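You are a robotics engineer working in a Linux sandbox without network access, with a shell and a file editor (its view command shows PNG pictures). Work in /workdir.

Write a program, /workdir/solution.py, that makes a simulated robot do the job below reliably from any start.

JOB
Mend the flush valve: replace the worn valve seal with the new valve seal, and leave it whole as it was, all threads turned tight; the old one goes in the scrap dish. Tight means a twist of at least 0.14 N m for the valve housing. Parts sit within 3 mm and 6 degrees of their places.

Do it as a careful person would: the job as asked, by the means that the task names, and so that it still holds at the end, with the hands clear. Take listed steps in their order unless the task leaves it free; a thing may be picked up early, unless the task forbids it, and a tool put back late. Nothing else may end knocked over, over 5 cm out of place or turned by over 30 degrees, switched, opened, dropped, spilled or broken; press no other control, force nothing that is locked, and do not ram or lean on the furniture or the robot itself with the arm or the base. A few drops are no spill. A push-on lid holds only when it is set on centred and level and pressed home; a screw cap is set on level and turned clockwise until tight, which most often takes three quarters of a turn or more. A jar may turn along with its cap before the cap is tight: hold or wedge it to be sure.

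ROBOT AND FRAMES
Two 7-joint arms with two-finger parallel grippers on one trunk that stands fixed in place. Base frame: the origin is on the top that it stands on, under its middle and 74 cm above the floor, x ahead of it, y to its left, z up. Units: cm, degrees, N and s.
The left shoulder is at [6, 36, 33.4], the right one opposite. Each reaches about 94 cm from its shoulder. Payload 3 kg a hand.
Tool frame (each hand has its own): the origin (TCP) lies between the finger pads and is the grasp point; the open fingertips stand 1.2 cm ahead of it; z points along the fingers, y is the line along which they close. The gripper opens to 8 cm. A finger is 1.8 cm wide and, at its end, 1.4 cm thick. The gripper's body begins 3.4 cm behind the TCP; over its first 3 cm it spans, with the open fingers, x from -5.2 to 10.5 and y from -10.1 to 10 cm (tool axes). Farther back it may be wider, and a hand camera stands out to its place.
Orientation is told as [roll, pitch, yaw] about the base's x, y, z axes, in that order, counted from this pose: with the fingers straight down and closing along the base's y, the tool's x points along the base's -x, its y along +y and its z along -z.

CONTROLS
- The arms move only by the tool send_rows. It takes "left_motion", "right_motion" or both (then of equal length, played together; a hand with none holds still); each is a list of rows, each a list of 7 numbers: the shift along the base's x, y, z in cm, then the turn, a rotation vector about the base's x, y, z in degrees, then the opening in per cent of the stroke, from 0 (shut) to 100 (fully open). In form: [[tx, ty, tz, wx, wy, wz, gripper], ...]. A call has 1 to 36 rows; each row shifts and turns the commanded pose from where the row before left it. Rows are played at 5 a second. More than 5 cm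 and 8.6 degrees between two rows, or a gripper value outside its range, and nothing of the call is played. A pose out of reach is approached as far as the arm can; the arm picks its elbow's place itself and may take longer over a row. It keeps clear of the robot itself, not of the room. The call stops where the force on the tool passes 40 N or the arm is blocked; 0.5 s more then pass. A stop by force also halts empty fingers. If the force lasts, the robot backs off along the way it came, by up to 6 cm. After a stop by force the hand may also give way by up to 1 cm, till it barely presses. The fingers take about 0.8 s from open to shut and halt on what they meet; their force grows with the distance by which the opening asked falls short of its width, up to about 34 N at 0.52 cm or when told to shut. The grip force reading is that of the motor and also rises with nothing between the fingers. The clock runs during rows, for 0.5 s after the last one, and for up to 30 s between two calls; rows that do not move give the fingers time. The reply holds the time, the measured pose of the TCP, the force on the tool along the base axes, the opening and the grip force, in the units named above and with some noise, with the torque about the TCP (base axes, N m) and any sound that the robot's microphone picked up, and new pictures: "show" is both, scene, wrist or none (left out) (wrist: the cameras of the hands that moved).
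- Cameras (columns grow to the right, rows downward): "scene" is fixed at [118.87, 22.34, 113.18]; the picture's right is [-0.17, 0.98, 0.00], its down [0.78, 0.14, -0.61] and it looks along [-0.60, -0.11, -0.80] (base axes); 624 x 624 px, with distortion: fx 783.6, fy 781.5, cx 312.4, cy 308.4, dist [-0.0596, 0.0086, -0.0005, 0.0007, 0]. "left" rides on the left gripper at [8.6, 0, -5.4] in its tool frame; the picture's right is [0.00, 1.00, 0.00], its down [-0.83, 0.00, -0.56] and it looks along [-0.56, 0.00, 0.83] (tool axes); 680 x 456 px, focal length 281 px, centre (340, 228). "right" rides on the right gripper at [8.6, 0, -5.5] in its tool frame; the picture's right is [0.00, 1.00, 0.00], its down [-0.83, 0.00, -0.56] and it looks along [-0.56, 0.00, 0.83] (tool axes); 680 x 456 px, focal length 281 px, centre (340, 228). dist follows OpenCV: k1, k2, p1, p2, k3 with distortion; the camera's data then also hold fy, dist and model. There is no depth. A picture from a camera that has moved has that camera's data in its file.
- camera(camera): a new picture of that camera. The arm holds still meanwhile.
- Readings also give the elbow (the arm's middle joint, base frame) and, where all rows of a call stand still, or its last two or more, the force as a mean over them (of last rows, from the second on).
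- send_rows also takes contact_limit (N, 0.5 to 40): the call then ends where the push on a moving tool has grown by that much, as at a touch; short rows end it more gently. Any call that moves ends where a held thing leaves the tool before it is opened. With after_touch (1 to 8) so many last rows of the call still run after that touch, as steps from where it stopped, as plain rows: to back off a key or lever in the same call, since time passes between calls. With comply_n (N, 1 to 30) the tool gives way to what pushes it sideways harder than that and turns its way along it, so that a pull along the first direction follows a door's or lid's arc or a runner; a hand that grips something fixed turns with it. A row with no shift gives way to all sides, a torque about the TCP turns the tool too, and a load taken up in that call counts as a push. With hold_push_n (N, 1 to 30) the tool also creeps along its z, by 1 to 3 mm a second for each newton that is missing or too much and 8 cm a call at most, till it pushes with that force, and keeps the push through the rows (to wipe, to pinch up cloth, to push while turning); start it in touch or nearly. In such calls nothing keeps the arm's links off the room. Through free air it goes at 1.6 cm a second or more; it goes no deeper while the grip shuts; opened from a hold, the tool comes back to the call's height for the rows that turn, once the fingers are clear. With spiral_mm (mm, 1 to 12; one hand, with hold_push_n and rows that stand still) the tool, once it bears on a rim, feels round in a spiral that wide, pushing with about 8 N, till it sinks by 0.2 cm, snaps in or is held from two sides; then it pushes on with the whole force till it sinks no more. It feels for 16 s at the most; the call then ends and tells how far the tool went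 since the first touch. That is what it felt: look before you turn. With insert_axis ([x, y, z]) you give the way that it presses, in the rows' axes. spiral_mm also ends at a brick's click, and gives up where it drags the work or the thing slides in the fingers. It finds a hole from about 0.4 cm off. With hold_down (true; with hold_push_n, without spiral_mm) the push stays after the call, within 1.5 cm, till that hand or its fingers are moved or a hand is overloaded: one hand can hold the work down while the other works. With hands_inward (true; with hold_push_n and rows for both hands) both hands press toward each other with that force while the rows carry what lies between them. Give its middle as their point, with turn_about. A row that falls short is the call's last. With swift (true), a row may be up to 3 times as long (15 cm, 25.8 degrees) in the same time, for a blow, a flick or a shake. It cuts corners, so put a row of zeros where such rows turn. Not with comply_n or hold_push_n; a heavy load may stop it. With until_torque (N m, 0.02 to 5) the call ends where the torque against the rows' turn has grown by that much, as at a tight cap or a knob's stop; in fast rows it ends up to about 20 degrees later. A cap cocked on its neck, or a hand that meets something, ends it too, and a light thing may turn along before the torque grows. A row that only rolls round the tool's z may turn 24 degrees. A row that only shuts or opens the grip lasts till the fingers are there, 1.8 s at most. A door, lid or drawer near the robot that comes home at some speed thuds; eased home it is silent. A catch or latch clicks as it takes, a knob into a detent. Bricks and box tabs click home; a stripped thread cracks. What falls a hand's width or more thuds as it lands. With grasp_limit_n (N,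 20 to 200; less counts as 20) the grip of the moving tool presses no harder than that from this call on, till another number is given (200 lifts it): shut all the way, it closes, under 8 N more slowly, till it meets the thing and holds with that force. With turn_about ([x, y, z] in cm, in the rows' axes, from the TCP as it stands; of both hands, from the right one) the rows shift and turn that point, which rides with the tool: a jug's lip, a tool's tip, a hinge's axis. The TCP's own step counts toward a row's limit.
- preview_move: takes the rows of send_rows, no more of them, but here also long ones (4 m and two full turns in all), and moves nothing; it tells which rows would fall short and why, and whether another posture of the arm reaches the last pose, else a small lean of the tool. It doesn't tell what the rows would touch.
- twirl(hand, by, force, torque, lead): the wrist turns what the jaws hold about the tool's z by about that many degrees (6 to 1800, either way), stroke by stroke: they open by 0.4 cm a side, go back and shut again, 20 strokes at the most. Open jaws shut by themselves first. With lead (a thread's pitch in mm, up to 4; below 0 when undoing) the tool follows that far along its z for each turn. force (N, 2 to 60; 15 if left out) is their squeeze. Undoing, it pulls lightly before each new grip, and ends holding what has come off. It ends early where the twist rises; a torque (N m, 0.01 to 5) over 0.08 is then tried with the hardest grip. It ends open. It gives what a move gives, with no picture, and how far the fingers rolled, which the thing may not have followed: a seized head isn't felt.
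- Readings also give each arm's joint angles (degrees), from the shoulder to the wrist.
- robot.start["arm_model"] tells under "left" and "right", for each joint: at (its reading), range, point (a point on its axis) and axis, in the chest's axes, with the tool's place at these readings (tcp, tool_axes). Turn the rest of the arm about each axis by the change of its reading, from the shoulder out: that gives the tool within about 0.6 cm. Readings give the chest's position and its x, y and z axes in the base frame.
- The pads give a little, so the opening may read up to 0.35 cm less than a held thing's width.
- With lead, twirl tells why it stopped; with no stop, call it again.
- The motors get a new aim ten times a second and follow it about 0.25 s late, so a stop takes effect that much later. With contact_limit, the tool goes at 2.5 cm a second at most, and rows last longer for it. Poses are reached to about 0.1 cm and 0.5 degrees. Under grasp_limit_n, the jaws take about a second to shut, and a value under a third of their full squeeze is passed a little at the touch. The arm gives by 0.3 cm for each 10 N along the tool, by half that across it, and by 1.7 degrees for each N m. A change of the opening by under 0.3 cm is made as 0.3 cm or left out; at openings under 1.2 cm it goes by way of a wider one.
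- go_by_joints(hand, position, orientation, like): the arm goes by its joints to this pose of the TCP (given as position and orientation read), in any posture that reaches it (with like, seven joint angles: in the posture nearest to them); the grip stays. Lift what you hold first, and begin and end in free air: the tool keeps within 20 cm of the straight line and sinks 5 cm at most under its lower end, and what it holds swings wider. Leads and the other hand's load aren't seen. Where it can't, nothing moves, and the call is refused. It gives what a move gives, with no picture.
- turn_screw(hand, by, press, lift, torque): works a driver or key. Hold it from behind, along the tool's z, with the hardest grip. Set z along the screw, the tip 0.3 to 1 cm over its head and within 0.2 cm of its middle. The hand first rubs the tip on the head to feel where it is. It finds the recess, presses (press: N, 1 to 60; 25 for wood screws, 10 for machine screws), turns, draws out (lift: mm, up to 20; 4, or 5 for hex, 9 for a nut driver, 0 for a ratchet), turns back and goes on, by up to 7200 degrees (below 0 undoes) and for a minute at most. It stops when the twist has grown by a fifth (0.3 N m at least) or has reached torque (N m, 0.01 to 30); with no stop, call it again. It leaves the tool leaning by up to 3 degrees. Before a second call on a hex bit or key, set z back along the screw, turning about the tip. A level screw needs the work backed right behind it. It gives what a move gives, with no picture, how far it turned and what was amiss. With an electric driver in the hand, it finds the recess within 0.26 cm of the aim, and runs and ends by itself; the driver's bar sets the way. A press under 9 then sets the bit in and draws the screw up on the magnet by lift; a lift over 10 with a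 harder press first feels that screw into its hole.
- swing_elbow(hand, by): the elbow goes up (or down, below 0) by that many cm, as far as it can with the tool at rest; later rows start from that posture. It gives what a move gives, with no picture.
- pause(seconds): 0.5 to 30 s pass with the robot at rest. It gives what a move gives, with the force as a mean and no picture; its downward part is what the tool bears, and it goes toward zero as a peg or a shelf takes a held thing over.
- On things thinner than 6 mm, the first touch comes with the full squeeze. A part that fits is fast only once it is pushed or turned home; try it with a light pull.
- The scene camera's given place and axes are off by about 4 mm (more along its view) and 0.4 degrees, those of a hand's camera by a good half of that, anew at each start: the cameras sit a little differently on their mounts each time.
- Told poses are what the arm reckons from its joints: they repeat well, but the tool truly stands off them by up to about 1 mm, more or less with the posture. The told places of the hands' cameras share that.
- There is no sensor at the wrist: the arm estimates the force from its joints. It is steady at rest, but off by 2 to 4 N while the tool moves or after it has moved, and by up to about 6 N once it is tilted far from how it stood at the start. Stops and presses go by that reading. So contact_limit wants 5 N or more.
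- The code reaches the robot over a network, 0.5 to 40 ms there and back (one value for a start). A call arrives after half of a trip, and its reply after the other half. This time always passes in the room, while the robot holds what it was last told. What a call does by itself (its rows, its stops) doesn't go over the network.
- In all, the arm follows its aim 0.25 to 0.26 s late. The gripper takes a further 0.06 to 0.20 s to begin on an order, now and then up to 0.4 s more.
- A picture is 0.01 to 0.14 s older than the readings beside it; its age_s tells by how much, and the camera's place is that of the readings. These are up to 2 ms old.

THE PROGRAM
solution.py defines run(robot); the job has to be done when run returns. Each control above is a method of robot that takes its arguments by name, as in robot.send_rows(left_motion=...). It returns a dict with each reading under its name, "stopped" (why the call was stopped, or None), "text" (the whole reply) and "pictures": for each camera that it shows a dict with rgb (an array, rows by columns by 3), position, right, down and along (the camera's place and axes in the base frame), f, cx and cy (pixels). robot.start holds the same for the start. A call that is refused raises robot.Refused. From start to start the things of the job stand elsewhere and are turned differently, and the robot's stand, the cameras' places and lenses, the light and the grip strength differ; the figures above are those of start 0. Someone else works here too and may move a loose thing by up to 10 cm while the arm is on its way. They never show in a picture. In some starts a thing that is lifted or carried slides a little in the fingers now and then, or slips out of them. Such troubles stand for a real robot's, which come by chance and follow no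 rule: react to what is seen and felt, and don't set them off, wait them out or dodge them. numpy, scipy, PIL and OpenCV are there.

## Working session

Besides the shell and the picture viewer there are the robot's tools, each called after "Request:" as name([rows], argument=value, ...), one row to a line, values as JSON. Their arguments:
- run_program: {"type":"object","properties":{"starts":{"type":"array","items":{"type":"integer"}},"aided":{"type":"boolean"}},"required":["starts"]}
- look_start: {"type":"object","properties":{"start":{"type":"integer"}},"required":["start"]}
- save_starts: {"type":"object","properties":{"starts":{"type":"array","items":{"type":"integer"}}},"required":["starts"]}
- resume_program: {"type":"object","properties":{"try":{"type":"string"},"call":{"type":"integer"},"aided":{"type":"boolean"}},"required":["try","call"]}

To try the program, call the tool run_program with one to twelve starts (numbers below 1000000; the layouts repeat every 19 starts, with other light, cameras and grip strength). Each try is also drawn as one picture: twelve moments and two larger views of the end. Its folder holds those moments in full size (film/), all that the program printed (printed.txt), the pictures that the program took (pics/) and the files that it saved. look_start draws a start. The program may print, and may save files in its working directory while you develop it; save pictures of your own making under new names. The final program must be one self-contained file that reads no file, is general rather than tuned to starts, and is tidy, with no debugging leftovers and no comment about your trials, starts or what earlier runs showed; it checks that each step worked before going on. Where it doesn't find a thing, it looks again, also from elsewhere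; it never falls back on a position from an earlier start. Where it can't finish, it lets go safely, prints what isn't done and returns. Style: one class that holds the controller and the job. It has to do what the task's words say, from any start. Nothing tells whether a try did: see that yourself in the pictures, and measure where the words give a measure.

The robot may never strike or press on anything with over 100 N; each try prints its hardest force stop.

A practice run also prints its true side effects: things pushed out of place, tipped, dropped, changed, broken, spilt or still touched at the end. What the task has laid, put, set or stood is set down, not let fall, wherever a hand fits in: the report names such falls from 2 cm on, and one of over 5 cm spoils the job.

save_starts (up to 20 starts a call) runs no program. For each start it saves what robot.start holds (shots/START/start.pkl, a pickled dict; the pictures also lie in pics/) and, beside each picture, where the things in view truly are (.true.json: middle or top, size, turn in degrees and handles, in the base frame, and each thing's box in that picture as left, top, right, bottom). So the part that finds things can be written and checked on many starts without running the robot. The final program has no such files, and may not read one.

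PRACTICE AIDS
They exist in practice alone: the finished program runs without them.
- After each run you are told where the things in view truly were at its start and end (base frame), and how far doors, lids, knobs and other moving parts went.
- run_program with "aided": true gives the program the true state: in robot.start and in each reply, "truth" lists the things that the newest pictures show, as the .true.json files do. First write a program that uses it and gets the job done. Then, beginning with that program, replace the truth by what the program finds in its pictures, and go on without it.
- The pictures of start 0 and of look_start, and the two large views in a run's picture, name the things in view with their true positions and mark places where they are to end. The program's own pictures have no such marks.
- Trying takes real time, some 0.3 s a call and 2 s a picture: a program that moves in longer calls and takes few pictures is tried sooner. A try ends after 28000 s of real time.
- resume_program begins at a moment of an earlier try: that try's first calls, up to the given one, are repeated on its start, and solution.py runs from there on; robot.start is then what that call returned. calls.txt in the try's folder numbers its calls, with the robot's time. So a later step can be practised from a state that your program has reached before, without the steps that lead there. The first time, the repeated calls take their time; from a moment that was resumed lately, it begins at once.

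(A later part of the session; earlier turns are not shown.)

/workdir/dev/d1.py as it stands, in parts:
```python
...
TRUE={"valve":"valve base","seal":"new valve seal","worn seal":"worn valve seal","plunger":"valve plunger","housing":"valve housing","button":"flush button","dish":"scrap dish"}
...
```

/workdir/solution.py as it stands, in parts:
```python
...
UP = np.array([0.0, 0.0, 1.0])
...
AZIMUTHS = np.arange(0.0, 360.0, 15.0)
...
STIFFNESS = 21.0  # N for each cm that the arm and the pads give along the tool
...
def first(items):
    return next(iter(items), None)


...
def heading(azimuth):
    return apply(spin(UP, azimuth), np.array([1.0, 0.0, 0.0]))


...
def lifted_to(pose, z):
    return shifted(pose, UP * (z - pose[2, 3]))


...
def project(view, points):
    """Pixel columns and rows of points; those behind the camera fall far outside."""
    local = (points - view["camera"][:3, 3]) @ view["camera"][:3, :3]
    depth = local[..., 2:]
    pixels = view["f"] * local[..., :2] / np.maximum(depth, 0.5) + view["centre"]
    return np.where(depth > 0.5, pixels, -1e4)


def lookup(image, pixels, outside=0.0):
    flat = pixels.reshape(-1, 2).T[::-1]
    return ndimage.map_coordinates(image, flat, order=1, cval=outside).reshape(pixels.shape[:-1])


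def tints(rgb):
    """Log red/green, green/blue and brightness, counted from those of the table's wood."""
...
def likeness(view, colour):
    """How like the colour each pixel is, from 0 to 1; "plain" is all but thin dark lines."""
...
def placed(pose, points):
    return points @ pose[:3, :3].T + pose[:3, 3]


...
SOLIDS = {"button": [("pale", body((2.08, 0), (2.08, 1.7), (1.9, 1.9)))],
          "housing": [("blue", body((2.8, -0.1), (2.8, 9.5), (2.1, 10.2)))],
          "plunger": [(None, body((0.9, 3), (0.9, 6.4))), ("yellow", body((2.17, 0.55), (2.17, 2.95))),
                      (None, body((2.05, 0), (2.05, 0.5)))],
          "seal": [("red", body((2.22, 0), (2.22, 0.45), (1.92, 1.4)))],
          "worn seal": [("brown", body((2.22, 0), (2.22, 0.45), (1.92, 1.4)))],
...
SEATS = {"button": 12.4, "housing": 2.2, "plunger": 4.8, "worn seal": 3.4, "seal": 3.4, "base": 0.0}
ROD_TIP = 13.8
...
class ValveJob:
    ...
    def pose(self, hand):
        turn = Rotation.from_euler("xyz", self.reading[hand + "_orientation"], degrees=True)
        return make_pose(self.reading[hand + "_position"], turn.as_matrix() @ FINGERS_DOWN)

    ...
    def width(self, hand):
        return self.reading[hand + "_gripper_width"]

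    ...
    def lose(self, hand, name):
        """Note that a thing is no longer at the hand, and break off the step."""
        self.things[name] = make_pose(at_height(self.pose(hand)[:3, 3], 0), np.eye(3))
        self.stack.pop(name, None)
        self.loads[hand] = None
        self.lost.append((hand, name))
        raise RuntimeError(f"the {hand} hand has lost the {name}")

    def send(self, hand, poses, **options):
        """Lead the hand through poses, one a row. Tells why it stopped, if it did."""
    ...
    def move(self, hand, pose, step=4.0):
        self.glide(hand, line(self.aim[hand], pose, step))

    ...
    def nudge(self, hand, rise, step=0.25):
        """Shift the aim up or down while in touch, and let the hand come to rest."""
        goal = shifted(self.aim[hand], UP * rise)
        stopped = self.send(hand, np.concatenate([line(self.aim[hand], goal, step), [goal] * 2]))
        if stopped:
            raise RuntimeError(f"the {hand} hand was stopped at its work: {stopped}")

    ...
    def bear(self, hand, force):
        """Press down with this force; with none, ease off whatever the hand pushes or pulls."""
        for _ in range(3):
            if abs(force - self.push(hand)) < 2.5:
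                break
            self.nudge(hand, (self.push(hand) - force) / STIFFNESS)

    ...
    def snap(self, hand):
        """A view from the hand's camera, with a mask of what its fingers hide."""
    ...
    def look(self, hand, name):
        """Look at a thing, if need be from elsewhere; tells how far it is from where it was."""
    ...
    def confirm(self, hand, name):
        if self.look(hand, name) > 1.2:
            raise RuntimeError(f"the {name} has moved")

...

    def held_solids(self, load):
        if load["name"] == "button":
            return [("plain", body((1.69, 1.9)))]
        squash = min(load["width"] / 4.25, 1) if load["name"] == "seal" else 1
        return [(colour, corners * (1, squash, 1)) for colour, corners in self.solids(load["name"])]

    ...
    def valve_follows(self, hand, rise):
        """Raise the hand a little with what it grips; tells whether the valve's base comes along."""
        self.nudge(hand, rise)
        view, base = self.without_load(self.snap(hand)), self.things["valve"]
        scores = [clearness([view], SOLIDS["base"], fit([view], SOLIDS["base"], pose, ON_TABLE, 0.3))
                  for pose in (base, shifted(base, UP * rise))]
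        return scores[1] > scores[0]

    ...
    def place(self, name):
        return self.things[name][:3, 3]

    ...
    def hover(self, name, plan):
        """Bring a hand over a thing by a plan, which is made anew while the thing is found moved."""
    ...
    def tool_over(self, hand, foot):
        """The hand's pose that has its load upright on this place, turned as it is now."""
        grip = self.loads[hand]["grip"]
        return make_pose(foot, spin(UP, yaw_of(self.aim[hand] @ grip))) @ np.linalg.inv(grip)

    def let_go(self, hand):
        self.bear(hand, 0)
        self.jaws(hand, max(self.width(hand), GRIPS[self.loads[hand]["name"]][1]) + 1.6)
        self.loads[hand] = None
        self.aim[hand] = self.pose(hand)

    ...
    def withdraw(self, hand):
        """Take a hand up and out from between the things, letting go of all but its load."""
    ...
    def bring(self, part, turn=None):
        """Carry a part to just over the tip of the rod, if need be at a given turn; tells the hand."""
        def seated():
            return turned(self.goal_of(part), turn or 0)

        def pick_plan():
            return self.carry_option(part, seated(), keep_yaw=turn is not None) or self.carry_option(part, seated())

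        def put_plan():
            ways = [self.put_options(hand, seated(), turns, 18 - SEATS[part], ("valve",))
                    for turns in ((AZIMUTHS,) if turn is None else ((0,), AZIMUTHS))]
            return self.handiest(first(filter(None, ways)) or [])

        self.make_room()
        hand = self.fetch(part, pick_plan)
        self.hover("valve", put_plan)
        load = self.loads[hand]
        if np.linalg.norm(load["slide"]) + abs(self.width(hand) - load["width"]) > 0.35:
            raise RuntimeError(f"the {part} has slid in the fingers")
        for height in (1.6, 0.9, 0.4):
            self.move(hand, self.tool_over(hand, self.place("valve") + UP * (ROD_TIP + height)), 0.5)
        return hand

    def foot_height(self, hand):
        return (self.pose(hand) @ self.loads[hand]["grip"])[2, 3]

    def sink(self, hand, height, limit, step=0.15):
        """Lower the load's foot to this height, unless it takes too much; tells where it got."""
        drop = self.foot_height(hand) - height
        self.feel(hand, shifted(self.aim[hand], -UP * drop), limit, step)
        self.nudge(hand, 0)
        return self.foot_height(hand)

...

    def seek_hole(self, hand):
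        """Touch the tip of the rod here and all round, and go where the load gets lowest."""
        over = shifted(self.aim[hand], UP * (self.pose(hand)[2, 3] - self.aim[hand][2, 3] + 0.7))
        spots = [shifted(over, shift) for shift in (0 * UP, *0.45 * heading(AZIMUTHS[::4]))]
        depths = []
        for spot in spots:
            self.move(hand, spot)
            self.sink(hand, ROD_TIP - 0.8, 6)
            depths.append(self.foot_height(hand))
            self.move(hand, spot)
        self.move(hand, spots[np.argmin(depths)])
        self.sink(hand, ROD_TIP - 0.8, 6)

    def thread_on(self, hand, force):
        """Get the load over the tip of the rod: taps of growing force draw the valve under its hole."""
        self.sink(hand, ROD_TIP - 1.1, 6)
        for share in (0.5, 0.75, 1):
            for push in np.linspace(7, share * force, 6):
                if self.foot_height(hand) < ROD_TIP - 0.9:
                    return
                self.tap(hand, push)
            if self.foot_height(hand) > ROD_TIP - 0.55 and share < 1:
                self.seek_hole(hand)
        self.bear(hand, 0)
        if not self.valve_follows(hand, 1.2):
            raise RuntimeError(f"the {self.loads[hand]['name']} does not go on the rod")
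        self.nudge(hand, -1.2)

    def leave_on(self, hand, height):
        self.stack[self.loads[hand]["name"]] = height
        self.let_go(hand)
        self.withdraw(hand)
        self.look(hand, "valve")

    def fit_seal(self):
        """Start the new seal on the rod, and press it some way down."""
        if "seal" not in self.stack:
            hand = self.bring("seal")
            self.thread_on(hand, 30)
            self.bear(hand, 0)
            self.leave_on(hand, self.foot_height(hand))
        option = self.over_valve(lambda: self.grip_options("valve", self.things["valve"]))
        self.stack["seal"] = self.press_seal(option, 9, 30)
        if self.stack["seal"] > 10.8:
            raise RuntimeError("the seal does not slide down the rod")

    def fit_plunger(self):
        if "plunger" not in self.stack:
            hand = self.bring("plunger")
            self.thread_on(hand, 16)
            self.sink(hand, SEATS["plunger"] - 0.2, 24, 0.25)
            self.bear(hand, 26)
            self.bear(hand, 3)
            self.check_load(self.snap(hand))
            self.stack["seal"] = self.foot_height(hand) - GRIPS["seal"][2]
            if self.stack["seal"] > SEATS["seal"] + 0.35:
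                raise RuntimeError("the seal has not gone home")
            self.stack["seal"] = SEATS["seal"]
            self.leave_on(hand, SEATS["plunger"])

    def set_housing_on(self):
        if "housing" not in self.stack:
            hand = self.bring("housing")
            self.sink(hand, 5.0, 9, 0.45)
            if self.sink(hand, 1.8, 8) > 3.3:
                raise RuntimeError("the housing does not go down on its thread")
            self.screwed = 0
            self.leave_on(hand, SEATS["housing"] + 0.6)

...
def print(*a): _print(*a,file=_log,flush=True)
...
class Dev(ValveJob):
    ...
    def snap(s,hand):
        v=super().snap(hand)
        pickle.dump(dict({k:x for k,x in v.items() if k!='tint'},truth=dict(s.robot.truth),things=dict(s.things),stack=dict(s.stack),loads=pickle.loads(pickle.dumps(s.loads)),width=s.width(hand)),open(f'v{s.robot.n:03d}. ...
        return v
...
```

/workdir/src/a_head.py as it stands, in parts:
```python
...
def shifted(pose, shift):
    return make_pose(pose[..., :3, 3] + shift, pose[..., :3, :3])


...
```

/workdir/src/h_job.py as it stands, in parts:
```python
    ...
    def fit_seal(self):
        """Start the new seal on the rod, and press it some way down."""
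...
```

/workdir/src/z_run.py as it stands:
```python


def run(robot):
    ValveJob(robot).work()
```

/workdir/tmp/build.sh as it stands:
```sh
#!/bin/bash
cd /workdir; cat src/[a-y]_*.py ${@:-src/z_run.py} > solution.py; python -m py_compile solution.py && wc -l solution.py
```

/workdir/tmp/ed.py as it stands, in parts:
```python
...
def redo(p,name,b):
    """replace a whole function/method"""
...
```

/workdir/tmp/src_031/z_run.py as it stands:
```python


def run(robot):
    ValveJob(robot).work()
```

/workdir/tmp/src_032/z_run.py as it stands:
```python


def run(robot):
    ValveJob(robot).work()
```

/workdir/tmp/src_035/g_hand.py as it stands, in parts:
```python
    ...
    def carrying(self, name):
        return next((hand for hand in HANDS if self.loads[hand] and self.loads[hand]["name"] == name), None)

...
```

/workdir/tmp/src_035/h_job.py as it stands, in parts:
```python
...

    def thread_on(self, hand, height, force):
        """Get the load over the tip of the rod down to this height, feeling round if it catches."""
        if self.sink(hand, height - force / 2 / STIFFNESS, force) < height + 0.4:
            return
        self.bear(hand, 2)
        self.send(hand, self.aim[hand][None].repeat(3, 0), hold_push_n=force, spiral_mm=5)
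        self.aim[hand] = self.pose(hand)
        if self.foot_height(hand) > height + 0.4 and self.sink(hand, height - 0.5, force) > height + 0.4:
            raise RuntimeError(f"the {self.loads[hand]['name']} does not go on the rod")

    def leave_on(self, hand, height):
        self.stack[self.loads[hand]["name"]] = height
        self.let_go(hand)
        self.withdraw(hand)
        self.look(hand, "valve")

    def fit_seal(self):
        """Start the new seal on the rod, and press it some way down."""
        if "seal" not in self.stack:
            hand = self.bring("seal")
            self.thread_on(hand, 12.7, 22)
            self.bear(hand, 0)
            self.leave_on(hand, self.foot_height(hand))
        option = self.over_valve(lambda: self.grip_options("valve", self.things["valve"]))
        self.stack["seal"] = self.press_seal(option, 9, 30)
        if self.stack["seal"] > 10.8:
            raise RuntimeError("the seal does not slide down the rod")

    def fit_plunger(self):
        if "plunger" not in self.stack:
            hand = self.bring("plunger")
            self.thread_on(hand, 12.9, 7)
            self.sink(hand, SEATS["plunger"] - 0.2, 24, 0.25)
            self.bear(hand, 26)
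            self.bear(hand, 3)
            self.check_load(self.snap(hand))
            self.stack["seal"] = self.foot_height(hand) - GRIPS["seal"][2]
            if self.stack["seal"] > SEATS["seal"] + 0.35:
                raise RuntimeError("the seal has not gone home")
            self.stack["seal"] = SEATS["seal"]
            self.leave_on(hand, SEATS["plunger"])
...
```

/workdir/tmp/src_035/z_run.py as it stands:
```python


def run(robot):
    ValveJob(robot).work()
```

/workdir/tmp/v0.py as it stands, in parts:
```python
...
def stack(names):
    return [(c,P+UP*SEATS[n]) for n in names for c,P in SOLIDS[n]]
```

Request:
resume_program(try="034_start30", call=228, aided=true)

```text
start 30: the program ran to its end; ended at 545 s after 104 calls; force stops 0; side effects: none; picture: runs/036_start30/film.png
truly, at the start (base frame, cm): valve base middle [52.6, -14.5, 6.9], turned 105.0 degrees; new valve seal middle [45.1, -35.7, 1.1], turned 99.0 degrees; valve housing middle [52.6, -14.5, 7.3], turned 105.0 degrees; flush button middle [52.6, -14.5, 13.4], turned 105.0 degrees; scrap dish top [43.6, 16.0, 0.4], turned -109.0 degrees; spares tray middle [45.1, -35.7, 0.6], turned 99.0 degrees; scrap dish middle [43.6, 16.0, 1.1], turned 71.0 degrees; valve leaflet middle [21.8, -3.8, 13.3], turned 93.0 degrees
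truly, at the end (base frame, cm): valve base middle [53.8, -13.9, 6.9], turned 118.0 degrees; new valve seal middle [59.9, -32.9, 0.7], turned 156.0 degrees; valve plunger middle [61.5, -61.6, 3.2], turned 60.0 degrees; valve float middle [61.4, -61.6, 1.8], turned 60.0 degrees; valve housing middle [62.9, -45.1, 5.1], turned 142.0 degrees; flush button middle [63.1, -29.7, 1.0], turned 88.0 degrees; worn valve seal middle [44.2, 15.3, 1.1], turned 149.0 degrees; scrap dish top [43.6, 16.2, 0.4], turned -109.0 degrees; spares tray middle [45.1, -35.7, 0.6], turned 99.0 degrees; valve leaflet middle [21.8, -3.8, 13.3], turned 93.0 degrees; scrap dish middle [43.6, 16.2, 1.1], turned 71.0 degrees
```

```bash
cd /workdir && cut -c1-200 runs/036_start30/log.txt | sed 's/array//g; s/  */ /g; s/, /,/g'
```

```text
resume (np.float64(0.0),'/workdir/runs/034_start30/state_20.pkl')
 .229 408s r 2 p[52.99,-15.07,15.57] o[-0.1,-0.1,36.6] f[0.1,-0.1,0.2] tz0.11 w3.57 
 TRUE start seal (([ 52.8,-15.2,14.2]),145.0,0) valve (([ 52.5,-14.6,0. ]),118.0,0)
 .231 410s r 11 {'contact_limit': 6} p[53.03,-15.05,15.16] o[-0.1,-0.1,36.6] f[0.2,-1.3,0.3] tz0.04 w3.57 stopped in row 6 (right hand): the force on the tool changed by as much as was asked; 
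 .232 411s r 3 p[53.03,-15.05,15.16] o[-0.1,-0.1,36.6] f[0.0,-1.5,0.0] tz0.03 w3.57 
 .233 412s r 2 p[53.04,-15.04,15.37] o[-0.1,-0.1,36.6] f[0.1,-1.6,-1.8] tz0.03 w3.57 
 .234 414s r 5 p[53.06,-15.05,15.14] o[-0.1,-0.1,36.7] f[-1.9,-2.4,6.1] tz0.08 w3.57 
 .235 414s r 2 p[53.06,-15.03,15.32] o[-0.1,-0.1,36.6] f[0.4,-1.1,-1.6] tz-0.03 w3.57 
 .236 416s r 6 p[53.07,-15.04,15.14] o[-0.1,-0.2,36.6] f[-0.6,-3.4,8.6] tz0.1 w3.57 
 .237 417s r 2 p[53.03,-15.02,15.34] o[-0.1,-0.1,36.6] f[0.5,-0.7,-0.9] tz0.05 w3.57 
 .238 419s r 6 p[53.13,-15.01,15.15] o[-0.1,-0.3,36.6] f[0.9,-0.9,10.6] tz0.14 w3.57 
 .239 420s r 2 p[52.97,-15.05,15.33] o[-0.1,-0.1,36.6] f[-0.3,0.3,-0.8] tz-0.04 w3.57 
 .240 422s r 6 p[53.08,-15.03,15.15] o[-0.1,-0.2,36.7] f[-3.6,-1.3,12.1] tz0.0 w3.57 
 .241 423s r 2 p[53.02,-15.03,15.35] o[-0.1,-0.1,36.6] f[-0.4,-0.2,-0.2] tz-0.08 w3.57 
 .242 424s r 7 p[53.1,-15.0,15.15] o[-0.1,-0.3,36.7] f[-1.6,-1.4,13.3] tz-0.04 w3.57 
 .243 425s r 2 p[52.98,-15.04,15.34] o[-0.1,-0.1,36.6] f[0.2,-0.2,-1.4] tz0.01 w3.57 
 .244 427s r 7 p[53.18,-14.96,15.14] o[-0.1,-0.5,36.6] f[-0.9,-0.7,14.3] tz0.1 w3.57 
 .245 428s r 2 p[52.99,-15.05,15.88] o[-0.1,-0.1,36.6] f[0.9,1.0,-0.4] tz-0.1 w3.57 
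 .246 430s r 11 {'contact_limit': 6} p[53.05,-15.06,15.14] o[-0.1,-0.1,36.6] f[1.5,-0.8,-0.1] tz0.06 w3.57 stopped in row 8 (right hand): the force on the tool changed by as much as was asked;
 .247 432s r 3 p[53.05,-15.06,15.14] o[-0.1,-0.1,36.6] f[1.5,-0.8,-0.3] tz0.07 w3.57 
 .248 433s r 2 p[52.97,-15.02,15.87] o[-0.1,-0.1,36.6] f[1.1,0.1,-1.6] tz0.12 w3.57 
 .249 434s r 2 p[53.48,-15.04,15.75] o[-0.1,-0.1,36.6] f[0.7,-0.9,-1.1] tz0.08 w3.57 
 .250 436s r 10 {'contact_limit': 6} p[53.47,-15.07,15.14] o[-0.1,-0.1,36.6] f[0.7,-0.8,0.4] tz0.23 w3.57 stopped in row 7 (right hand): the force on the tool changed by as much as was asked; 
 .251 437s r 3 p[53.48,-15.07,15.14] o[-0.1,-0.1,36.6] f[0.8,-0.9,0.4] tz0.22 w3.57 
 .252 438s r 2 p[53.5,-15.05,15.82] o[-0.1,-0.1,36.6] f[0.5,-1.2,-2.3] tz-0.03 w3.57 
 .253 439s r 2 p[53.27,-14.65,15.87] o[-0.1,-0.1,36.6] f[1.2,-0.3,-2.8] tz0.05 w3.57 
 .254 441s r 11 {'contact_limit': 6} p[53.3,-14.67,15.13] o[-0.1,-0.1,36.6] f[1.2,-0.3,-0.6] tz0.3 w3.57 stopped in row 8 (right hand): the force on the tool changed by as much as was asked; t
 .255 442s r 3 p[53.31,-14.67,15.13] o[-0.1,-0.1,36.6] f[1.2,-0.3,-1.2] tz0.28 w3.57 
 .256 443s r 2 p[53.18,-14.62,15.84] o[-0.1,-0.1,36.6] f[0.9,-0.1,-2.0] tz-0.1 w3.57 
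 .257 444s r 2 p[52.83,-14.65,15.83] o[-0.1,-0.1,36.6] f[1.0,0.2,-1.3] tz-0.03 w3.57 
 .258 446s r 10 {'contact_limit': 6} p[52.84,-14.67,15.13] o[-0.1,-0.1,36.6] f[0.6,0.4,1.4] tz0.09 w3.57 stopped in row 7 (right hand): the force on the tool changed by as much as was asked; t
 .259 447s r 3 p[52.84,-14.67,15.13] o[-0.1,-0.1,36.6] f[0.7,0.6,0.9] tz0.09 w3.57 
 .260 448s r 2 p[52.81,-14.69,15.81] o[-0.1,-0.1,36.6] f[0.9,0.6,-3.4] tz0.01 w3.57 
 .261 449s r 2 p[52.56,-15.03,15.9] o[-0.1,-0.1,36.6] f[1.4,-0.1,-1.7] tz0.01 w3.57 
 .262 451s r 11 {'contact_limit': 6} p[52.62,-14.99,15.13] o[-0.1,-0.1,36.6] f[0.9,0.3,-1.5] tz0.0 w3.57 stopped in row 9 (right hand): the force on the tool changed by as much as was asked; t
 .263 452s r 3 p[52.58,-15.08,15.12] o[-0.1,-0.1,36.6] f[0.9,0.0,-1.1] tz0.02 w3.57 
 .264 453s r 2 p[52.55,-15.1,15.8] o[-0.1,-0.1,36.6] f[-0.7,0.0,-1.5] tz-0.06 w3.57 
 .265 454s r 2 p[52.83,-15.41,15.86] o[-0.1,-0.1,36.6] f[0.7,0.9,-1.6] tz-0.06 w3.57 
 .266 456s r 11 {'contact_limit': 6} p[52.83,-15.43,15.1] o[-0.1,-0.1,36.6] f[2.0,-0.1,0.4] tz0.0 w3.57 stopped in row 7 (right hand): the force on the tool changed by as much as was asked; th
 .267 457s r 3 p[52.77,-15.4,15.1] o[-0.1,-0.1,36.6] f[1.9,-0.1,0.1] tz-0.08 w3.57 
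 .268 458s r 2 p[52.71,-15.4,15.84] o[-0.1,-0.1,36.6] f[0.2,-0.4,-1.0] tz-0.24 w3.57 
 .269 459s r 2 p[53.33,-15.49,15.82] o[-0.1,-0.1,36.6] f[0.0,-0.1,-1.0] tz-0.07 w3.57 
 .270 461s r 10 {'contact_limit': 6} p[53.34,-15.49,15.1] o[-0.1,-0.1,36.6] f[0.0,-0.7,0.5] tz-0.03 w3.57 stopped in row 8 (right hand): the force on the tool changed by as much as was asked; 
 .271 462s r 3 p[53.34,-15.49,15.1] o[-0.1,-0.1,36.6] f[-0.2,-0.6,0.2] tz-0.03 w3.57 
 .272 463s r 2 p[53.23,-15.41,15.86] o[-0.1,-0.1,36.6] f[-0.5,-0.1,-1.3] tz-0.04 w3.57 
 .273 464s r 2 p[52.79,-15.46,15.83] o[-0.1,-0.1,36.6] f[0.4,0.6,-1.0] tz-0.07 w3.57 
 .274 466s r 10 {'contact_limit': 6} p[52.82,-15.46,15.11] o[-0.1,-0.1,36.6] f[0.3,0.3,-0.2] tz0.06 w3.57 stopped in row 7 (right hand): the force on the tool changed by as much as was asked; 
 .275 467s r 3 p[52.82,-15.46,15.11] o[-0.1,-0.1,36.6] f[0.2,0.4,-0.3] tz0.04 w3.57 
 .276 468s r 2 p[52.84,-15.47,15.31] o[-0.1,-0.1,36.6] f[0.1,0.5,-1.1] tz-0.08 w3.57 
 .277 470s r 5 p[52.88,-15.41,15.08] o[-0.2,-0.4,36.6] f[0.4,-2.0,5.6] tz0.14 w3.57 
 .278 471s r 2 p[52.81,-15.5,15.26] o[-0.1,-0.1,36.6] f[0.6,-1.2,-0.9] tz0.11 w3.57 
 .279 473s r 6 p[52.88,-15.44,15.09] o[-0.1,-0.5,36.6] f[-0.8,-1.3,10.6] tz0.12 w3.57 
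 .280 474s r 2 p[52.75,-15.48,15.3] o[-0.1,-0.1,36.6] f[0.9,-1.4,-0.8] tz-0.03 w3.57 
 .281 476s r 7 p[52.92,-15.41,15.08] o[-0.1,-0.6,36.6] f[-0.3,-1.4,11.0] tz0.02 w3.57 
 .282 476s r 2 p[52.77,-15.46,15.25] o[-0.1,-0.1,36.6] f[1.3,-0.6,-1.7] tz-0.1 w3.57 
 .283 478s r 7 p[52.9,-15.39,15.08] o[-0.1,-0.7,36.7] f[-3.6,-2.5,17.3] tz-0.05 w3.57 
 .284 479s r 2 p[52.77,-15.44,15.23] o[-0.1,-0.1,36.6] f[-0.3,-0.1,-1.4] tz0.02 w3.57 
 .285 482s r 8 p[52.88,-15.37,14.95] o[-0.1,-0.7,36.7] f[-4.4,-1.7,19.7] tz0.06 w3.57 
 .286 482s r 2 p[52.78,-15.43,15.01] o[-0.1,-0.1,36.6] f[0.1,0.5,-1.1] tz0.04 w3.57 
 .287 485s r 9 p[52.88,-15.39,14.68] o[-0.1,-0.8,36.7] f[-3.4,-1.7,18.6] tz0.11 w3.57 
 .288 486s r 2 p[52.75,-15.44,15.3] o[-0.1,-0.1,36.6] f[0.1,-0.5,-1.3] tz0.01 w3.57 
 .289 488s r 7 {'contact_limit': 6} p[52.81,-15.36,14.68] o[-0.1,-0.1,36.6] f[0.7,-0.6,0.0] tz0.06 w3.57 stopped in row 7 (right hand): the force on the tool changed by as much as was asked; t
 .290 489s r 3 p[52.77,-15.47,14.63] o[-0.1,-0.1,36.6] f[0.8,0.6,-0.6] tz0.07 w3.57 
 .291 490s r 2 p[52.81,-15.54,15.33] o[-0.1,-0.1,36.6] f[0.5,0.0,-1.3] tz-0.04 w3.57 
 .292 491s r 2 p[53.25,-15.48,15.43] o[-0.1,-0.1,36.6] f[-0.1,-0.9,-1.3] tz-0.11 w3.57 
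 .293 493s r 8 {'contact_limit': 6} p[53.27,-15.44,14.71] o[-0.1,-0.1,36.6] f[0.8,-0.5,-0.9] tz0.26 w3.57 stopped in row 8 (right hand): the force on the tool changed by as much as was asked; 
 .294 494s r 3 p[53.28,-15.45,14.71] o[-0.1,-0.1,36.6] f[0.8,-0.6,-1.4] tz0.24 w3.57 
 .295 495s r 2 p[53.27,-15.45,15.4] o[-0.1,-0.1,36.6] f[0.3,-0.8,-0.9] tz-0.05 w3.57 
 .296 496s r 2 p[53.0,-15.12,15.36] o[-0.1,-0.1,36.6] f[1.4,-0.6,-0.9] tz0.04 w3.57 
 .297 498s r 7 {'contact_limit': 6} p[53.06,-15.06,14.72] o[-0.1,-0.1,36.6] f[0.8,-0.4,0.2] tz0.15 w3.57 stopped in row 7 (right hand): the force on the tool changed by as much as was asked; t
 .298 499s r 3 p[53.06,-15.06,14.72] o[-0.1,-0.1,36.6] f[0.7,-0.2,0.1] tz0.16 w3.57 
 .299 500s r 2 p[53.04,-15.12,15.34] o[-0.1,-0.1,36.6] f[0.0,-0.1,-1.5] tz-0.09 w3.57 
 .300 501s r 2 p[52.61,-15.08,15.42] o[-0.1,-0.1,36.6] f[-0.2,-1.2,-1.5] tz-0.1 w3.57 
 .301 503s r 8 {'contact_limit': 6} p[52.59,-15.08,14.6] o[-0.1,-0.1,36.6] f[0.9,-1.4,-0.5] tz-0.1 w3.57 stopped in row 8 (right hand): the force on the tool changed by as much as was asked; t
 .302 504s r 3 p[52.6,-15.07,14.6] o[-0.1,-0.1,36.6] f[0.9,-1.4,-0.6] tz-0.1 w3.57 
 .303 505s r 2 p[52.6,-15.07,15.35] o[-0.1,-0.1,36.6] f[1.7,-1.4,-0.6] tz-0.19 w3.57 
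 .304 506s r 2 p[52.36,-15.45,15.42] o[-0.1,-0.1,36.6] f[0.6,-0.1,-1.3] tz-0.07 w3.57 
 .305 509s r 8 {'contact_limit': 6} p[52.35,-15.45,14.47] o[-0.1,-0.1,36.6] f[-0.6,0.1,0.1] tz0.11 w3.57 stopped in row 8 (right hand): the force on the tool changed by as much as was asked; t
 .306 510s r 3 p[52.36,-15.45,14.47] o[-0.1,-0.1,36.6] f[-0.4,0.1,-0.1] tz0.1 w3.57 
 .307 511s r 2 p[52.37,-15.47,15.35] o[-0.1,-0.1,36.6] f[0.4,0.4,-1.3] tz-0.08 w3.57 
 .308 512s r 2 p[52.57,-15.84,15.46] o[-0.1,-0.1,36.6] f[1.0,-0.2,-0.7] tz-0.1 w3.57 
 .309 514s r 8 {'contact_limit': 6} p[52.6,-15.81,14.39] o[-0.1,-0.1,36.6] f[0.0,-0.7,0.8] tz-0.08 w3.57 stopped in row 8 (right hand): the force on the tool changed by as much as was asked; t
 .310 515s r 3 p[52.6,-15.81,14.4] o[-0.1,-0.1,36.6] f[0.0,-0.5,0.2] tz-0.08 w3.57 
 .311 516s r 2 p[52.56,-15.88,15.36] o[-0.1,-0.1,36.6] f[0.4,-0.2,-1.3] tz0.04 w3.57 
 .312 517s r 2 p[53.12,-15.84,15.43] o[-0.1,-0.1,36.6] f[0.1,-1.1,-0.5] tz0.06 w3.57 
 .313 520s r 8 {'contact_limit': 6} p[53.15,-15.84,14.53] o[-0.1,-0.1,36.6] f[0.9,0.1,-0.1] tz0.02 w3.57 stopped in row 8 (right hand): the force on the tool changed by as much as was asked; t
 .314 521s r 3 p[53.14,-15.85,14.52] o[-0.1,-0.1,36.6] f[0.6,-0.1,-0.4] tz0.03 w3.57 
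 .315 522s r 2 p[52.92,-15.86,15.38] o[-0.1,-0.1,36.6] f[-0.4,-0.2,-0.8] tz-0.05 w3.57 
 .316 523s r 2 p[52.67,-15.92,15.36] o[-0.1,-0.1,36.6] f[1.4,0.6,-0.8] tz-0.12 w3.57 
 .317 525s r 7 {'contact_limit': 6} p[52.65,-15.89,14.32] o[-0.1,-0.1,36.6] f[-0.2,-0.6,0.3] tz0.07 w3.57 
 .318 526s r 3 p[52.66,-15.88,14.33] o[-0.1,-0.1,36.6] f[-0.1,-0.5,0.3] tz0.07 w3.57 
 .319 527s r 2 p[52.64,-15.87,14.54] o[-0.1,-0.1,36.6] f[0.8,-0.8,-0.7] tz0.02 w3.57 
 .320 528s r 5 p[52.69,-15.86,13.96] o[-0.1,-0.1,36.6] f[0.0,0.5,-0.3] tz0.12 w3.57 
 TRUE end seal (([ 52.3,-16.1,11.9]),144.0,18) valve (([ 53.8,-13.9,0. ]),118.0,0)
 .322 530s r 2 p[52.68,-15.86,13.96] o[-0.1,-0.1,36.6] f[0.0,0.4,0.0] tz0.12 w5.55 heard: thud
 .323 531s r 5 p[52.68,-15.9,19.09] o[-0.1,-0.1,36.6] f[0.2,-0.3,-1.2] tz-0.04 w5.55 
 spot#324 valve 2 [ 53.89 -13.82 0. ] 118.5 err [0.09 0.08 0. ] yaw 118.0 tilt 0
 .325 533s r 5 p[53.89,-13.8,24.56] o[-0.1,-0.1,43.8] f[-0.5,0.1,-2.1] tz-0.16 w5.55 
 spot#326 valve 2 [ 53.88 -13.87 0. ] 118.1 err [0.08 0.03 0. ] yaw 118.0 tilt 0
 .327 535s r 2 p[53.89,-13.8,24.54] o[-0.1,-0.1,43.8] f[-0.5,0.0,-2.2] tz-0.15 w1.56 
 .328 536s r 5 p[53.88,-13.85,18.02] o[0.4,0.1,43.3] f[-0.5,-0.2,0.6] tz0.13 w1.56 
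 .329 537s r 2 p[53.85,-13.91,16.84] o[-0.1,-0.1,43.3] f[0.0,0.0,-0.1] tz0.0 w1.56 
 .330 543s r 26 {'contact_limit': 30} p[53.87,-13.89,11.66] o[-0.1,0.0,43.8] f[-0.4,-0.3,0.4] tz0.2 w1.56 
 .331 545s r 6 p[53.84,-13.91,19.05] o[-0.1,-0.1,43.8] f[0.5,-0.3,-1.0] tz0.0 w1.56 
 TRUE end seal (([ 59.9,-32.9,0. ]),156.0,180) valve (([ 53.8,-13.9,0. ]),118.0,0)
```

```bash
cd /workdir && cat tmp/vw.py; python tmp/vw.py tmp/o.png 2 034_start30:222 034_start30:225 034_start30:229 036_start30:321 && ls runs/036_start30/*.pkl
```

```text
import sys,pickle,cv2,numpy as np
# vw.py out cols run:n[:x0,y0,x1,y1] ...
ims=[]
for a in sys.argv[3:]:
    p=a.split(':'); v=pickle.load(open(f'runs/{p[0]}/v{int(p[1]):03d}.pkl','rb')); im=v['rgb'][:,:,::-1]
    if len(p)>2:
        x0,y0,x1,y1=map(int,p[2].split(',')); im=im[y0:y1,x0:x1]
    im=cv2.resize(im,(600,int(600*im.shape[0]/im.shape[1])),interpolation=cv2.INTER_CUBIC).copy()
    cv2.putText(im,a,(5,15),0,.5,(0,255,0),1); ims.append(im)
c=int(sys.argv[2]); H=max(i.shape[0] for i in ims)
ims=[np.pad(i,((0,H-i.shape[0]),(0,0),(0,0))) for i in ims]
while len(ims)%c: ims.append(ims[0]*0)
cv2.imwrite(sys.argv[1],np.vstack([np.hstack(ims[i:i+c]) for i in range(0,len(ims),c)]))
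runs/036_start30/v230.pkl
runs/036_start30/v321.pkl
runs/036_start30/v324.pkl
runs/036_start30/v326.pkl
runs/036_start30/v332.pkl
```

View /workdir/tmp/o.png

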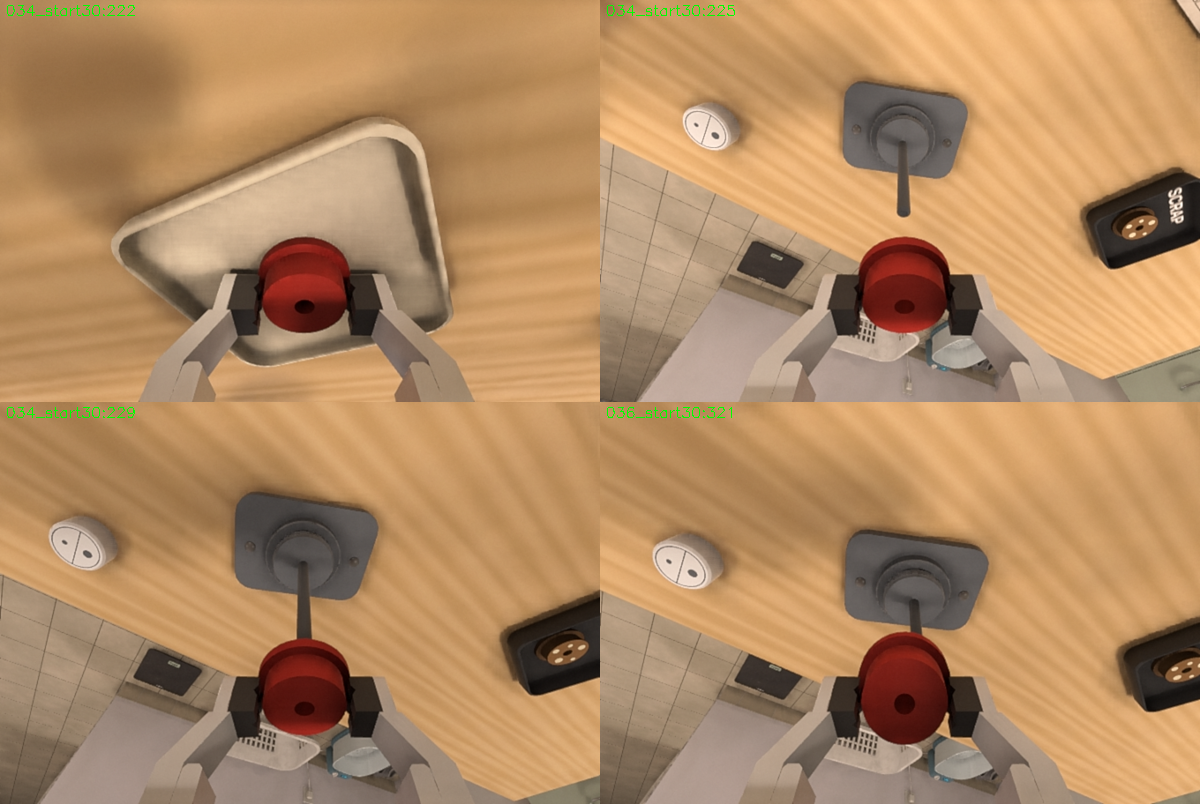

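```bash
cd /workdir && cat > tmp/e1.py <<'E'
import sys; sys.path.insert(0,'tmp'); from ed import *
redo('h_job','seek_hole','')
redo('h_job','tap','')
redo('h_job','thread_on','''
    def thread_on(self, hand, height, force):
        """Get the load over the tip of the rod down to this height, feeling round if it catches."""
        if self.sink(hand, height - force / 2 / STIFFNESS, force) < height + 0.4:
            return
        self.bear(hand, 2)
        self.send(hand, self.aim[hand][None].repeat(3, 0), hold_push_n=force, spiral_mm=5)
        self.aim[hand] = self.pose(hand)
        if self.foot_height(hand) > height + 0.4 and self.sink(hand, height - 0.5, force) > height + 0.4:
            raise RuntimeError(f"the {self.loads[hand]['name']} does not go on the rod")

    def tap(self, hand, force):
        """Ease off and press the load down again with about this force."""
        eased = lifted_to(self.aim[hand], self.pose(hand)[2, 3] + 0.2)
        self.send(hand, np.array([eased] * 2))
        self.nudge(hand, -0.2 - force / STIFFNESS, 0.2)

    def find_hole(self, hand):
        """Touch the seal on the rod, spot after spot, till the tip is in its hole; tells the rim's height.

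        Rubber drags the loose valve, so the seal is lifted between the spots. The first is well off
        the hole. Where the hand gets lower than there, light taps draw the valve in under it.
        """
        side, rim = self.aim[hand][:3, 1], 0.0
        for shift in (0.8 * side, 0 * side, *0.35 * heading(AZIMUTHS[::4]), *0.65 * heading(AZIMUTHS[2::4])):
            self.close_in(hand, shift)
            self.sink(hand, ROD_TIP - 0.8, 6)
            rim = max(rim, self.pose(hand)[2, 3])
            for _ in range(5):
                if 0.04 < rim - self.pose(hand)[2, 3] < 0.2:
                    self.tap(hand, 7)
            if rim - self.pose(hand)[2, 3] >= 0.2:
                return rim
            self.move(hand, lifted_to(self.aim[hand], rim + 1))
            self.confirm(hand, "valve")
        raise RuntimeError("the hole of the seal is not to be found")

    def start_seal(self, hand):
        """Press the seal on the tip of the rod with growing force, and make sure that it is on."""
        rim = self.find_hole(hand)
        for force in range(7, 32, 3):
            if self.pose(hand)[2, 3] > rim - 1.1:
                self.tap(hand, force)
        self.bear(hand, 0)
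        self.look(hand, "valve")
        off = (self.pose(hand) @ self.loads[hand]["grip"])[:2, 3] - self.place("valve")[:2]
        if self.pose(hand)[2, 3] > rim - 0.9 or np.linalg.norm(off) > 0.6:
            self.pull_test(hand)

    def pull_test(self, hand):
        """Make sure that the load holds on the rod, by lifting the valve with it."""
        if not self.valve_follows(hand, 1.2):
            raise RuntimeError(f"the {self.loads[hand]['name']} does not hold on the rod")
        self.nudge(hand, -1.2)
''')
rep('h_job','''        self.hover("valve", put_plan)
        load = self.loads[hand]
        if np.linalg.norm(load["slide"]) + abs(self.width(hand) - load["width"]) > 0.35:
            raise RuntimeError(f"the {part} has slid in the fingers")
        for height in (1.6, 0.9, 0.4):
            self.move(hand, self.tool_over(hand, self.place("valve") + UP * (ROD_TIP + height)), 0.5)
        return hand
''','''        self.hover("valve", put_plan)
        return hand

    def close_in(self, hand, shift=0.0):
        """Bring the load down to just over the tip of the rod, provided that it still sits well."""
        load = self.loads[hand]
        if np.linalg.norm(load["slide"]) + abs(self.width(hand) - load["width"]) > 0.35:
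            raise RuntimeError(f"the {load['name']} has slid in the fingers")
        for height in (1.4, 0.8, 0.4):
            self.move(hand, self.tool_over(hand, self.place("valve") + shift + UP * (ROD_TIP + height)), 0.5)
''')
rep('h_job','Carry a part to just over the tip of the rod, if','Carry a part to over the rod, if')
rep('h_job','''            self.thread_on(hand, 30)
            self.bear(hand, 0)
''','''            self.start_seal(hand)
''')
rep('h_job','''            self.thread_on(hand, 16)
            self.sink''','''            self.close_in(hand)
            self.thread_on(hand, 12.9, 7)
            self.sink''')
rep('h_job','''        self.thread_on(hand, 16)
''','''        self.close_in(hand)
        self.thread_on(hand, SEATS["button"] + 0.5, 9)
''')
rep('h_job','''            hand = self.bring("housing")
''','''            hand = self.bring("housing")
            self.close_in(hand)
''')
rep('h_job','''            if not self.valve_follows(hand, 1.2):
                raise RuntimeError("the button does not hold")
            self.nudge(hand, -1.2)
''','''            self.pull_test(hand)
''')
redo('h_job','leave_on','''
    def leave_on(self, hand, height):
        """Let go of the load at this height on the valve, and see that it stays there."""
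        part = self.loads[hand]["name"]
        self.stack[part] = height
        self.let_go(hand)
        self.withdraw(hand)
        self.look(hand, "valve")
        if not self.shows(hand, part):
            self.lose(hand, part)
''')
rep('e_see','''    def held_solids(self, load):''','''    def shows(self, hand, part):
        """Whether a part is to be seen where it should be on the valve."""
        view = self.snap(hand)
        colour, corners = first(solid for solid in SOLIDS[part] if solid[0])
        inner = (corners + corners.mean(0)) / 2 + UP * self.stack[part]
        return lookup(likeness(view, colour), project(view, placed(self.things["valve"], inner))).mean() > 0.25

    def held_solids(self, load):''')
E
python tmp/e1.py && grep -n "def close_in\|def close_on" src/*.py; cat > tmp/t10.py <<'E'
import glob,pickle,re,sys
exec(open('solution.py').read().split('import pickle')[0])
import collections
res=collections.defaultdict(list)
for d in sorted(glob.glob('runs/03[1236]_*')):
    prev=None
    for f in sorted(glob.glob(d+'/v*.pkl')):
        v=pickle.load(open(f,'rb'))
        if prev is not None:
            for part in ('seal','plunger','housing','button'):
                if part in v['stack'] and part not in prev and 'valve' in v['things']:
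                    v['tint']=tints(v['rgb'])
                    colour, corners = first(solid for solid in SOLIDS[part] if solid[0])
                    inner = (corners + corners.mean(0)) / 2 + UP * v['stack'][part]
                    res[part].append((round(float(lookup(likeness(v, colour), project(v, placed(v['things']["valve"], inner))).mean()),2),f[5:]))
        prev=v['stack']
for p,r in res.items(): print(p,len(r),sorted(r)[:4])
E
tmp/build.sh; python tmp/t10.py
```

```text
src/g_hand.py:22:    def close_on(self, hand, kind):
src/h_job.py:276:    def close_in(self, hand, shift=0.0):
1709 solution.py
seal 11 [(0.07, '036_start30/v324.pkl'), (0.87, '032_start1/v280.pkl'), (0.87, '032_start14/v248.pkl'), (0.88, '031_start4/v233.pkl')]
plunger 10 [(0.62, '031_start0/v294.pkl'), (0.62, '032_start14/v285.pkl'), (0.63, '033_start31/v330.pkl'), (0.64, '032_start1/v315.pkl')]
housing 10 [(0.82, '031_start0/v327.pkl'), (0.82, '033_start31/v353.pkl'), (0.84, '033_start22/v328.pkl'), (0.85, '031_start4/v288.pkl')]
button 10 [(0.96, '032_start14/v421.pkl'), (0.96, '032_start15/v523.pkl'), (0.96, '033_start21/v465.pkl'), (0.96, '033_start22/v439.pkl')]
```

```bash
cd /workdir && sed -i 's/close_in(/near_tip(/g' src/h_job.py && cat > dev/x1.py <<'E'
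def main(j):
    hand=j.carrying("seal")
    def tr(t):
        j.snap(hand); print('    TRUE',t,'seal',j.tr('seal'),'valve',j.tr('valve'))
    l=j.loads[hand]; l['grip']=shifted(l['grip'],j.pose(hand)[:3,:3].T@np.array([-0.2,0.5,0]))
    j.start_seal(hand)
    tr('end')
    j.leave_on(hand,j.foot_height(hand))
    j.fit_seal()
    tr('end')
E
tmp/build.sh dev/d1.py dev/x1.py
```

```text
1787 solution.py
```

Request:
resume_program(try="034_start30", call=228, aided=true)

```text
start 30: the program ran to its end; ended at 488 s after 61 calls; force stops 0; side effects: none; picture: runs/037_start30/film.png
truly, at the start (base frame, cm): valve base middle [52.6, -14.5, 6.9], turned 105.0 degrees; new valve seal middle [45.1, -35.7, 1.1], turned 99.0 degrees; valve housing middle [52.6, -14.5, 7.3], turned 105.0 degrees; flush button middle [52.6, -14.5, 13.4], turned 105.0 degrees; scrap dish top [43.6, 16.0, 0.4], turned -109.0 degrees; spares tray middle [45.1, -35.7, 0.6], turned 99.0 degrees; scrap dish middle [43.6, 16.0, 1.1], turned 71.0 degrees; valve leaflet middle [21.8, -3.8, 13.3], turned 93.0 degrees
truly, at the end (base frame, cm): valve base middle [52.5, -14.7, 6.9], turned 118.0 degrees; new valve seal middle [52.6, -14.8, 10.0], turned 145.0 degrees; valve plunger middle [61.5, -61.6, 3.2], turned 60.0 degrees; valve float middle [61.4, -61.6, 1.8], turned 60.0 degrees; valve housing middle [62.9, -45.1, 5.1], turned 142.0 degrees; flush button middle [62.9, -29.9, 1.0], turned 90.0 degrees; worn valve seal middle [44.2, 15.3, 1.1], turned 149.0 degrees; scrap dish top [43.6, 16.2, 0.4], turned -109.0 degrees; spares tray middle [45.1, -35.7, 0.6], turned 99.0 degrees; valve leaflet middle [21.8, -3.8, 13.3], turned 93.0 degrees; scrap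 dish middle [43.6, 16.2, 1.1], turned 71.0 degrees; yellow t-shirt middle [24.0, -59.9, 4.2], its own corners (two of the hem, then the upper outer ends) [[24.1, -67.3, 0.5], [22.7, -60.0, 0.5], [33.4, -54.6, 0.5], [15.6, -64.9, 0.5]], the middle of its top edge [25.0, -52.0, 1.1], 19% lying open; small washing basket middle [24.0, -60.0, 4.3], turned 0.0 degrees
```

```bash
cd /workdir && cut -c1-150 runs/037_start30/log.txt | sed 's/array//g; s/  */ /g; s/, /,/g; s/stopped.*/STOP/; s/ o\[[^]]*\]//' | grep -v " r [23] p.* f\[[^,]*,[^,]*,-\?[012]\.[0-9]\]"
```

```text
resume (np.float64(0.0),'/workdir/runs/034_start30/state_20.pkl')
 .232 412s r 9 {'contact_limit': 6} p[52.57,-14.28,15.0] f[0.9,-0.6,-1.0] tz0.13 w3.57 STOP
 check#235 seal [ 52. -13.91 14.7 ] up [-0. 0.] err [-0.3 0.49 0.1 ] yaw 52 145.0 tilt 0
 spot#235 valve 2 [ 52.46 -14.43 0. ] 117.8 err [0.06 0.07 0. ] yaw 118.0 tilt 0
 .239 420s r 9 {'contact_limit': 6} p[52.87,-14.76,15.13] f[0.9,0.9,-0.4] tz-0.03 w3.57 STOP
 check#242 seal [ 52.37 -14.4 14.85] up [ 0.01 -0. ] err [-0.33 0.5 0.05] yaw 52 145.0 tilt 0
 spot#242 valve 2 [ 52.46 -14.42 0. ] 117.9 err [0.06 0.08 0. ] yaw 118.0 tilt 0
 .246 427s r 8 {'contact_limit': 6} p[53.34,-14.78,15.14] f[0.7,0.2,0.1] tz0.12 w3.57 STOP
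 check#249 seal [ 52.83 -14.39 14.82] up [ 0. -0.] err [-0.27 0.51 0.02] yaw 52 145.0 tilt 0
 spot#249 valve 2 [ 52.44 -14.43 0. ] 117.9 err [0.04 0.07 0. ] yaw 118.0 tilt 0
 .253 434s r 8 {'contact_limit': 6} p[53.14,-14.48,15.15] f[1.1,0.8,-0.6] tz0.17 w3.57 STOP
 check#256 seal [ 52.65 -14.1 14.79] up [-0. 0.] err [-0.25 0.5 -0.01] yaw 52 145.0 tilt 0
 spot#256 valve 2 [ 52.46 -14.43 0. ] 117.9 err [0.06 0.07 0. ] yaw 118.0 tilt 0
 .260 441s r 9 {'contact_limit': 6} p[52.72,-14.41,15.0] f[-0.1,0.0,-0.2] tz0.04 w3.57 STOP
 .263 445s r 5 p[52.72,-14.51,14.72] f[-1.2,1.0,4.4] tz0.04 w4.23 
 .265 448s r 5 p[52.76,-14.51,14.6] f[-0.9,-0.3,4.4] tz0.16 w4.26 
 .267 450s r 6 p[52.79,-14.48,14.4] f[0.8,-0.8,5.0] tz0.06 w4.26 
 .268 451s r 2 p[52.74,-14.56,14.49] f[-0.1,-0.9,-3.2] tz-0.09 w4.26 
 .269 453s r 7 p[52.8,-14.49,14.15] f[0.6,-0.7,7.2] tz0.19 w4.26 
 .270 454s r 2 p[52.71,-14.54,14.27] f[0.8,0.0,-4.5] tz-0.11 w4.26 
 .271 456s r 7 p[52.79,-14.52,13.71] f[1.5,0.6,6.7] tz0.08 w4.26 
 .272 458s r 4 p[52.72,-14.56,13.7] f[0.7,-0.1,-0.3] tz0.11 w4.26 
 check#273 seal [ 52.08 -14.41 12.66] up [0. 0.] err [-0.42 0.29 0.36] yaw 52 145.0 tilt 0
 spot#273 valve 2 [ 52.58 -14.67 0. ] 117.8 err [0.08 0.03 0. ] yaw 118.0 tilt 0
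 TRUE end seal (([ 52.5,-14.7,12.3]),145.0,0) valve (([ 52.5,-14.7,0. ]),118.0,0)
 .276 460s r 5 p[52.74,-14.56,19.0] f[0.3,-0.2,-1.3] tz-0.18 w5.88 
 spot#277 valve 2 [ 52.39 -14.77 0. ] 119.2 err [-0.11 -0.07 0. ] yaw 118.0 tilt 0
 .279 466s r 24 p[24.96,-65.97,46.12] f[1.0,0.5,-1.0] tz-0.14 w5.88 
 .280 474s l 36 p[52.39,-14.86,24.62] f[1.4,-0.4,-1.6] tz0.11 w2.34 
 .281 475s l 1 p[52.41,-14.82,24.64] f[1.4,-0.4,-1.6] tz0.11 w2.34 
 spot#282 valve 2 [ 52.47 -14.46 0. ] 121.5 err [-0.03 0.24 0. ] yaw 118.0 tilt 0
 .283 476s l 2 p[52.41,-14.82,24.64] f[1.3,-0.4,-1.6] tz0.11 w1.53 
 .284 478s l 5 p[52.52,-14.45,18.06] f[0.4,-1.3,-0.6] tz0.02 w1.53 
 .285 479s l 2 p[52.42,-14.46,16.79] f[-0.3,-1.7,-0.5] tz0.08 w1.53 
 .286 484s l 26 {'contact_limit': 30} p[52.5,-14.57,12.01] f[1.0,0.2,7.4] tz0.23 w1.53 
 .287 486s l 4 p[52.41,-14.54,12.02] f[1.9,-0.1,1.9] tz0.16 w1.53 
 .288 488s l 6 p[52.46,-14.51,18.99] f[0.1,-0.4,-0.5] tz0.12 w1.53 
 TRUE end seal (([ 52.6,-14.8,9.3]),145.0,0) valve (([ 52.5,-14.7,0. ]),118.0,0)
```

```bash
cd /workdir && cat > tmp/e1.py <<'E'
import sys; sys.path.insert(0,'tmp'); from ed import *
rep('h_job','''        if self.pose(hand)[2, 3] > rim - 0.9 or np.linalg.norm(off) > 0.6:
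            self.pull_test(hand)
''','''        depth = rim - self.pose(hand)[2, 3]
        if depth < 0.9 or np.linalg.norm(off) > 0.6:
            self.pull_test(hand)
        self.leave_on(hand, ROD_TIP - depth)
''')
rep('h_job','''            hand = self.bring("seal")
            self.start_seal(hand)
            self.leave_on(hand, self.foot_height(hand))
''','''            self.start_seal(self.bring("seal"))
''')
E
python tmp/e1.py; tmp/build.sh dev/d1.py; python -m pyflakes solution.py 2>/dev/null | head
```

```text
1777 solution.py
```

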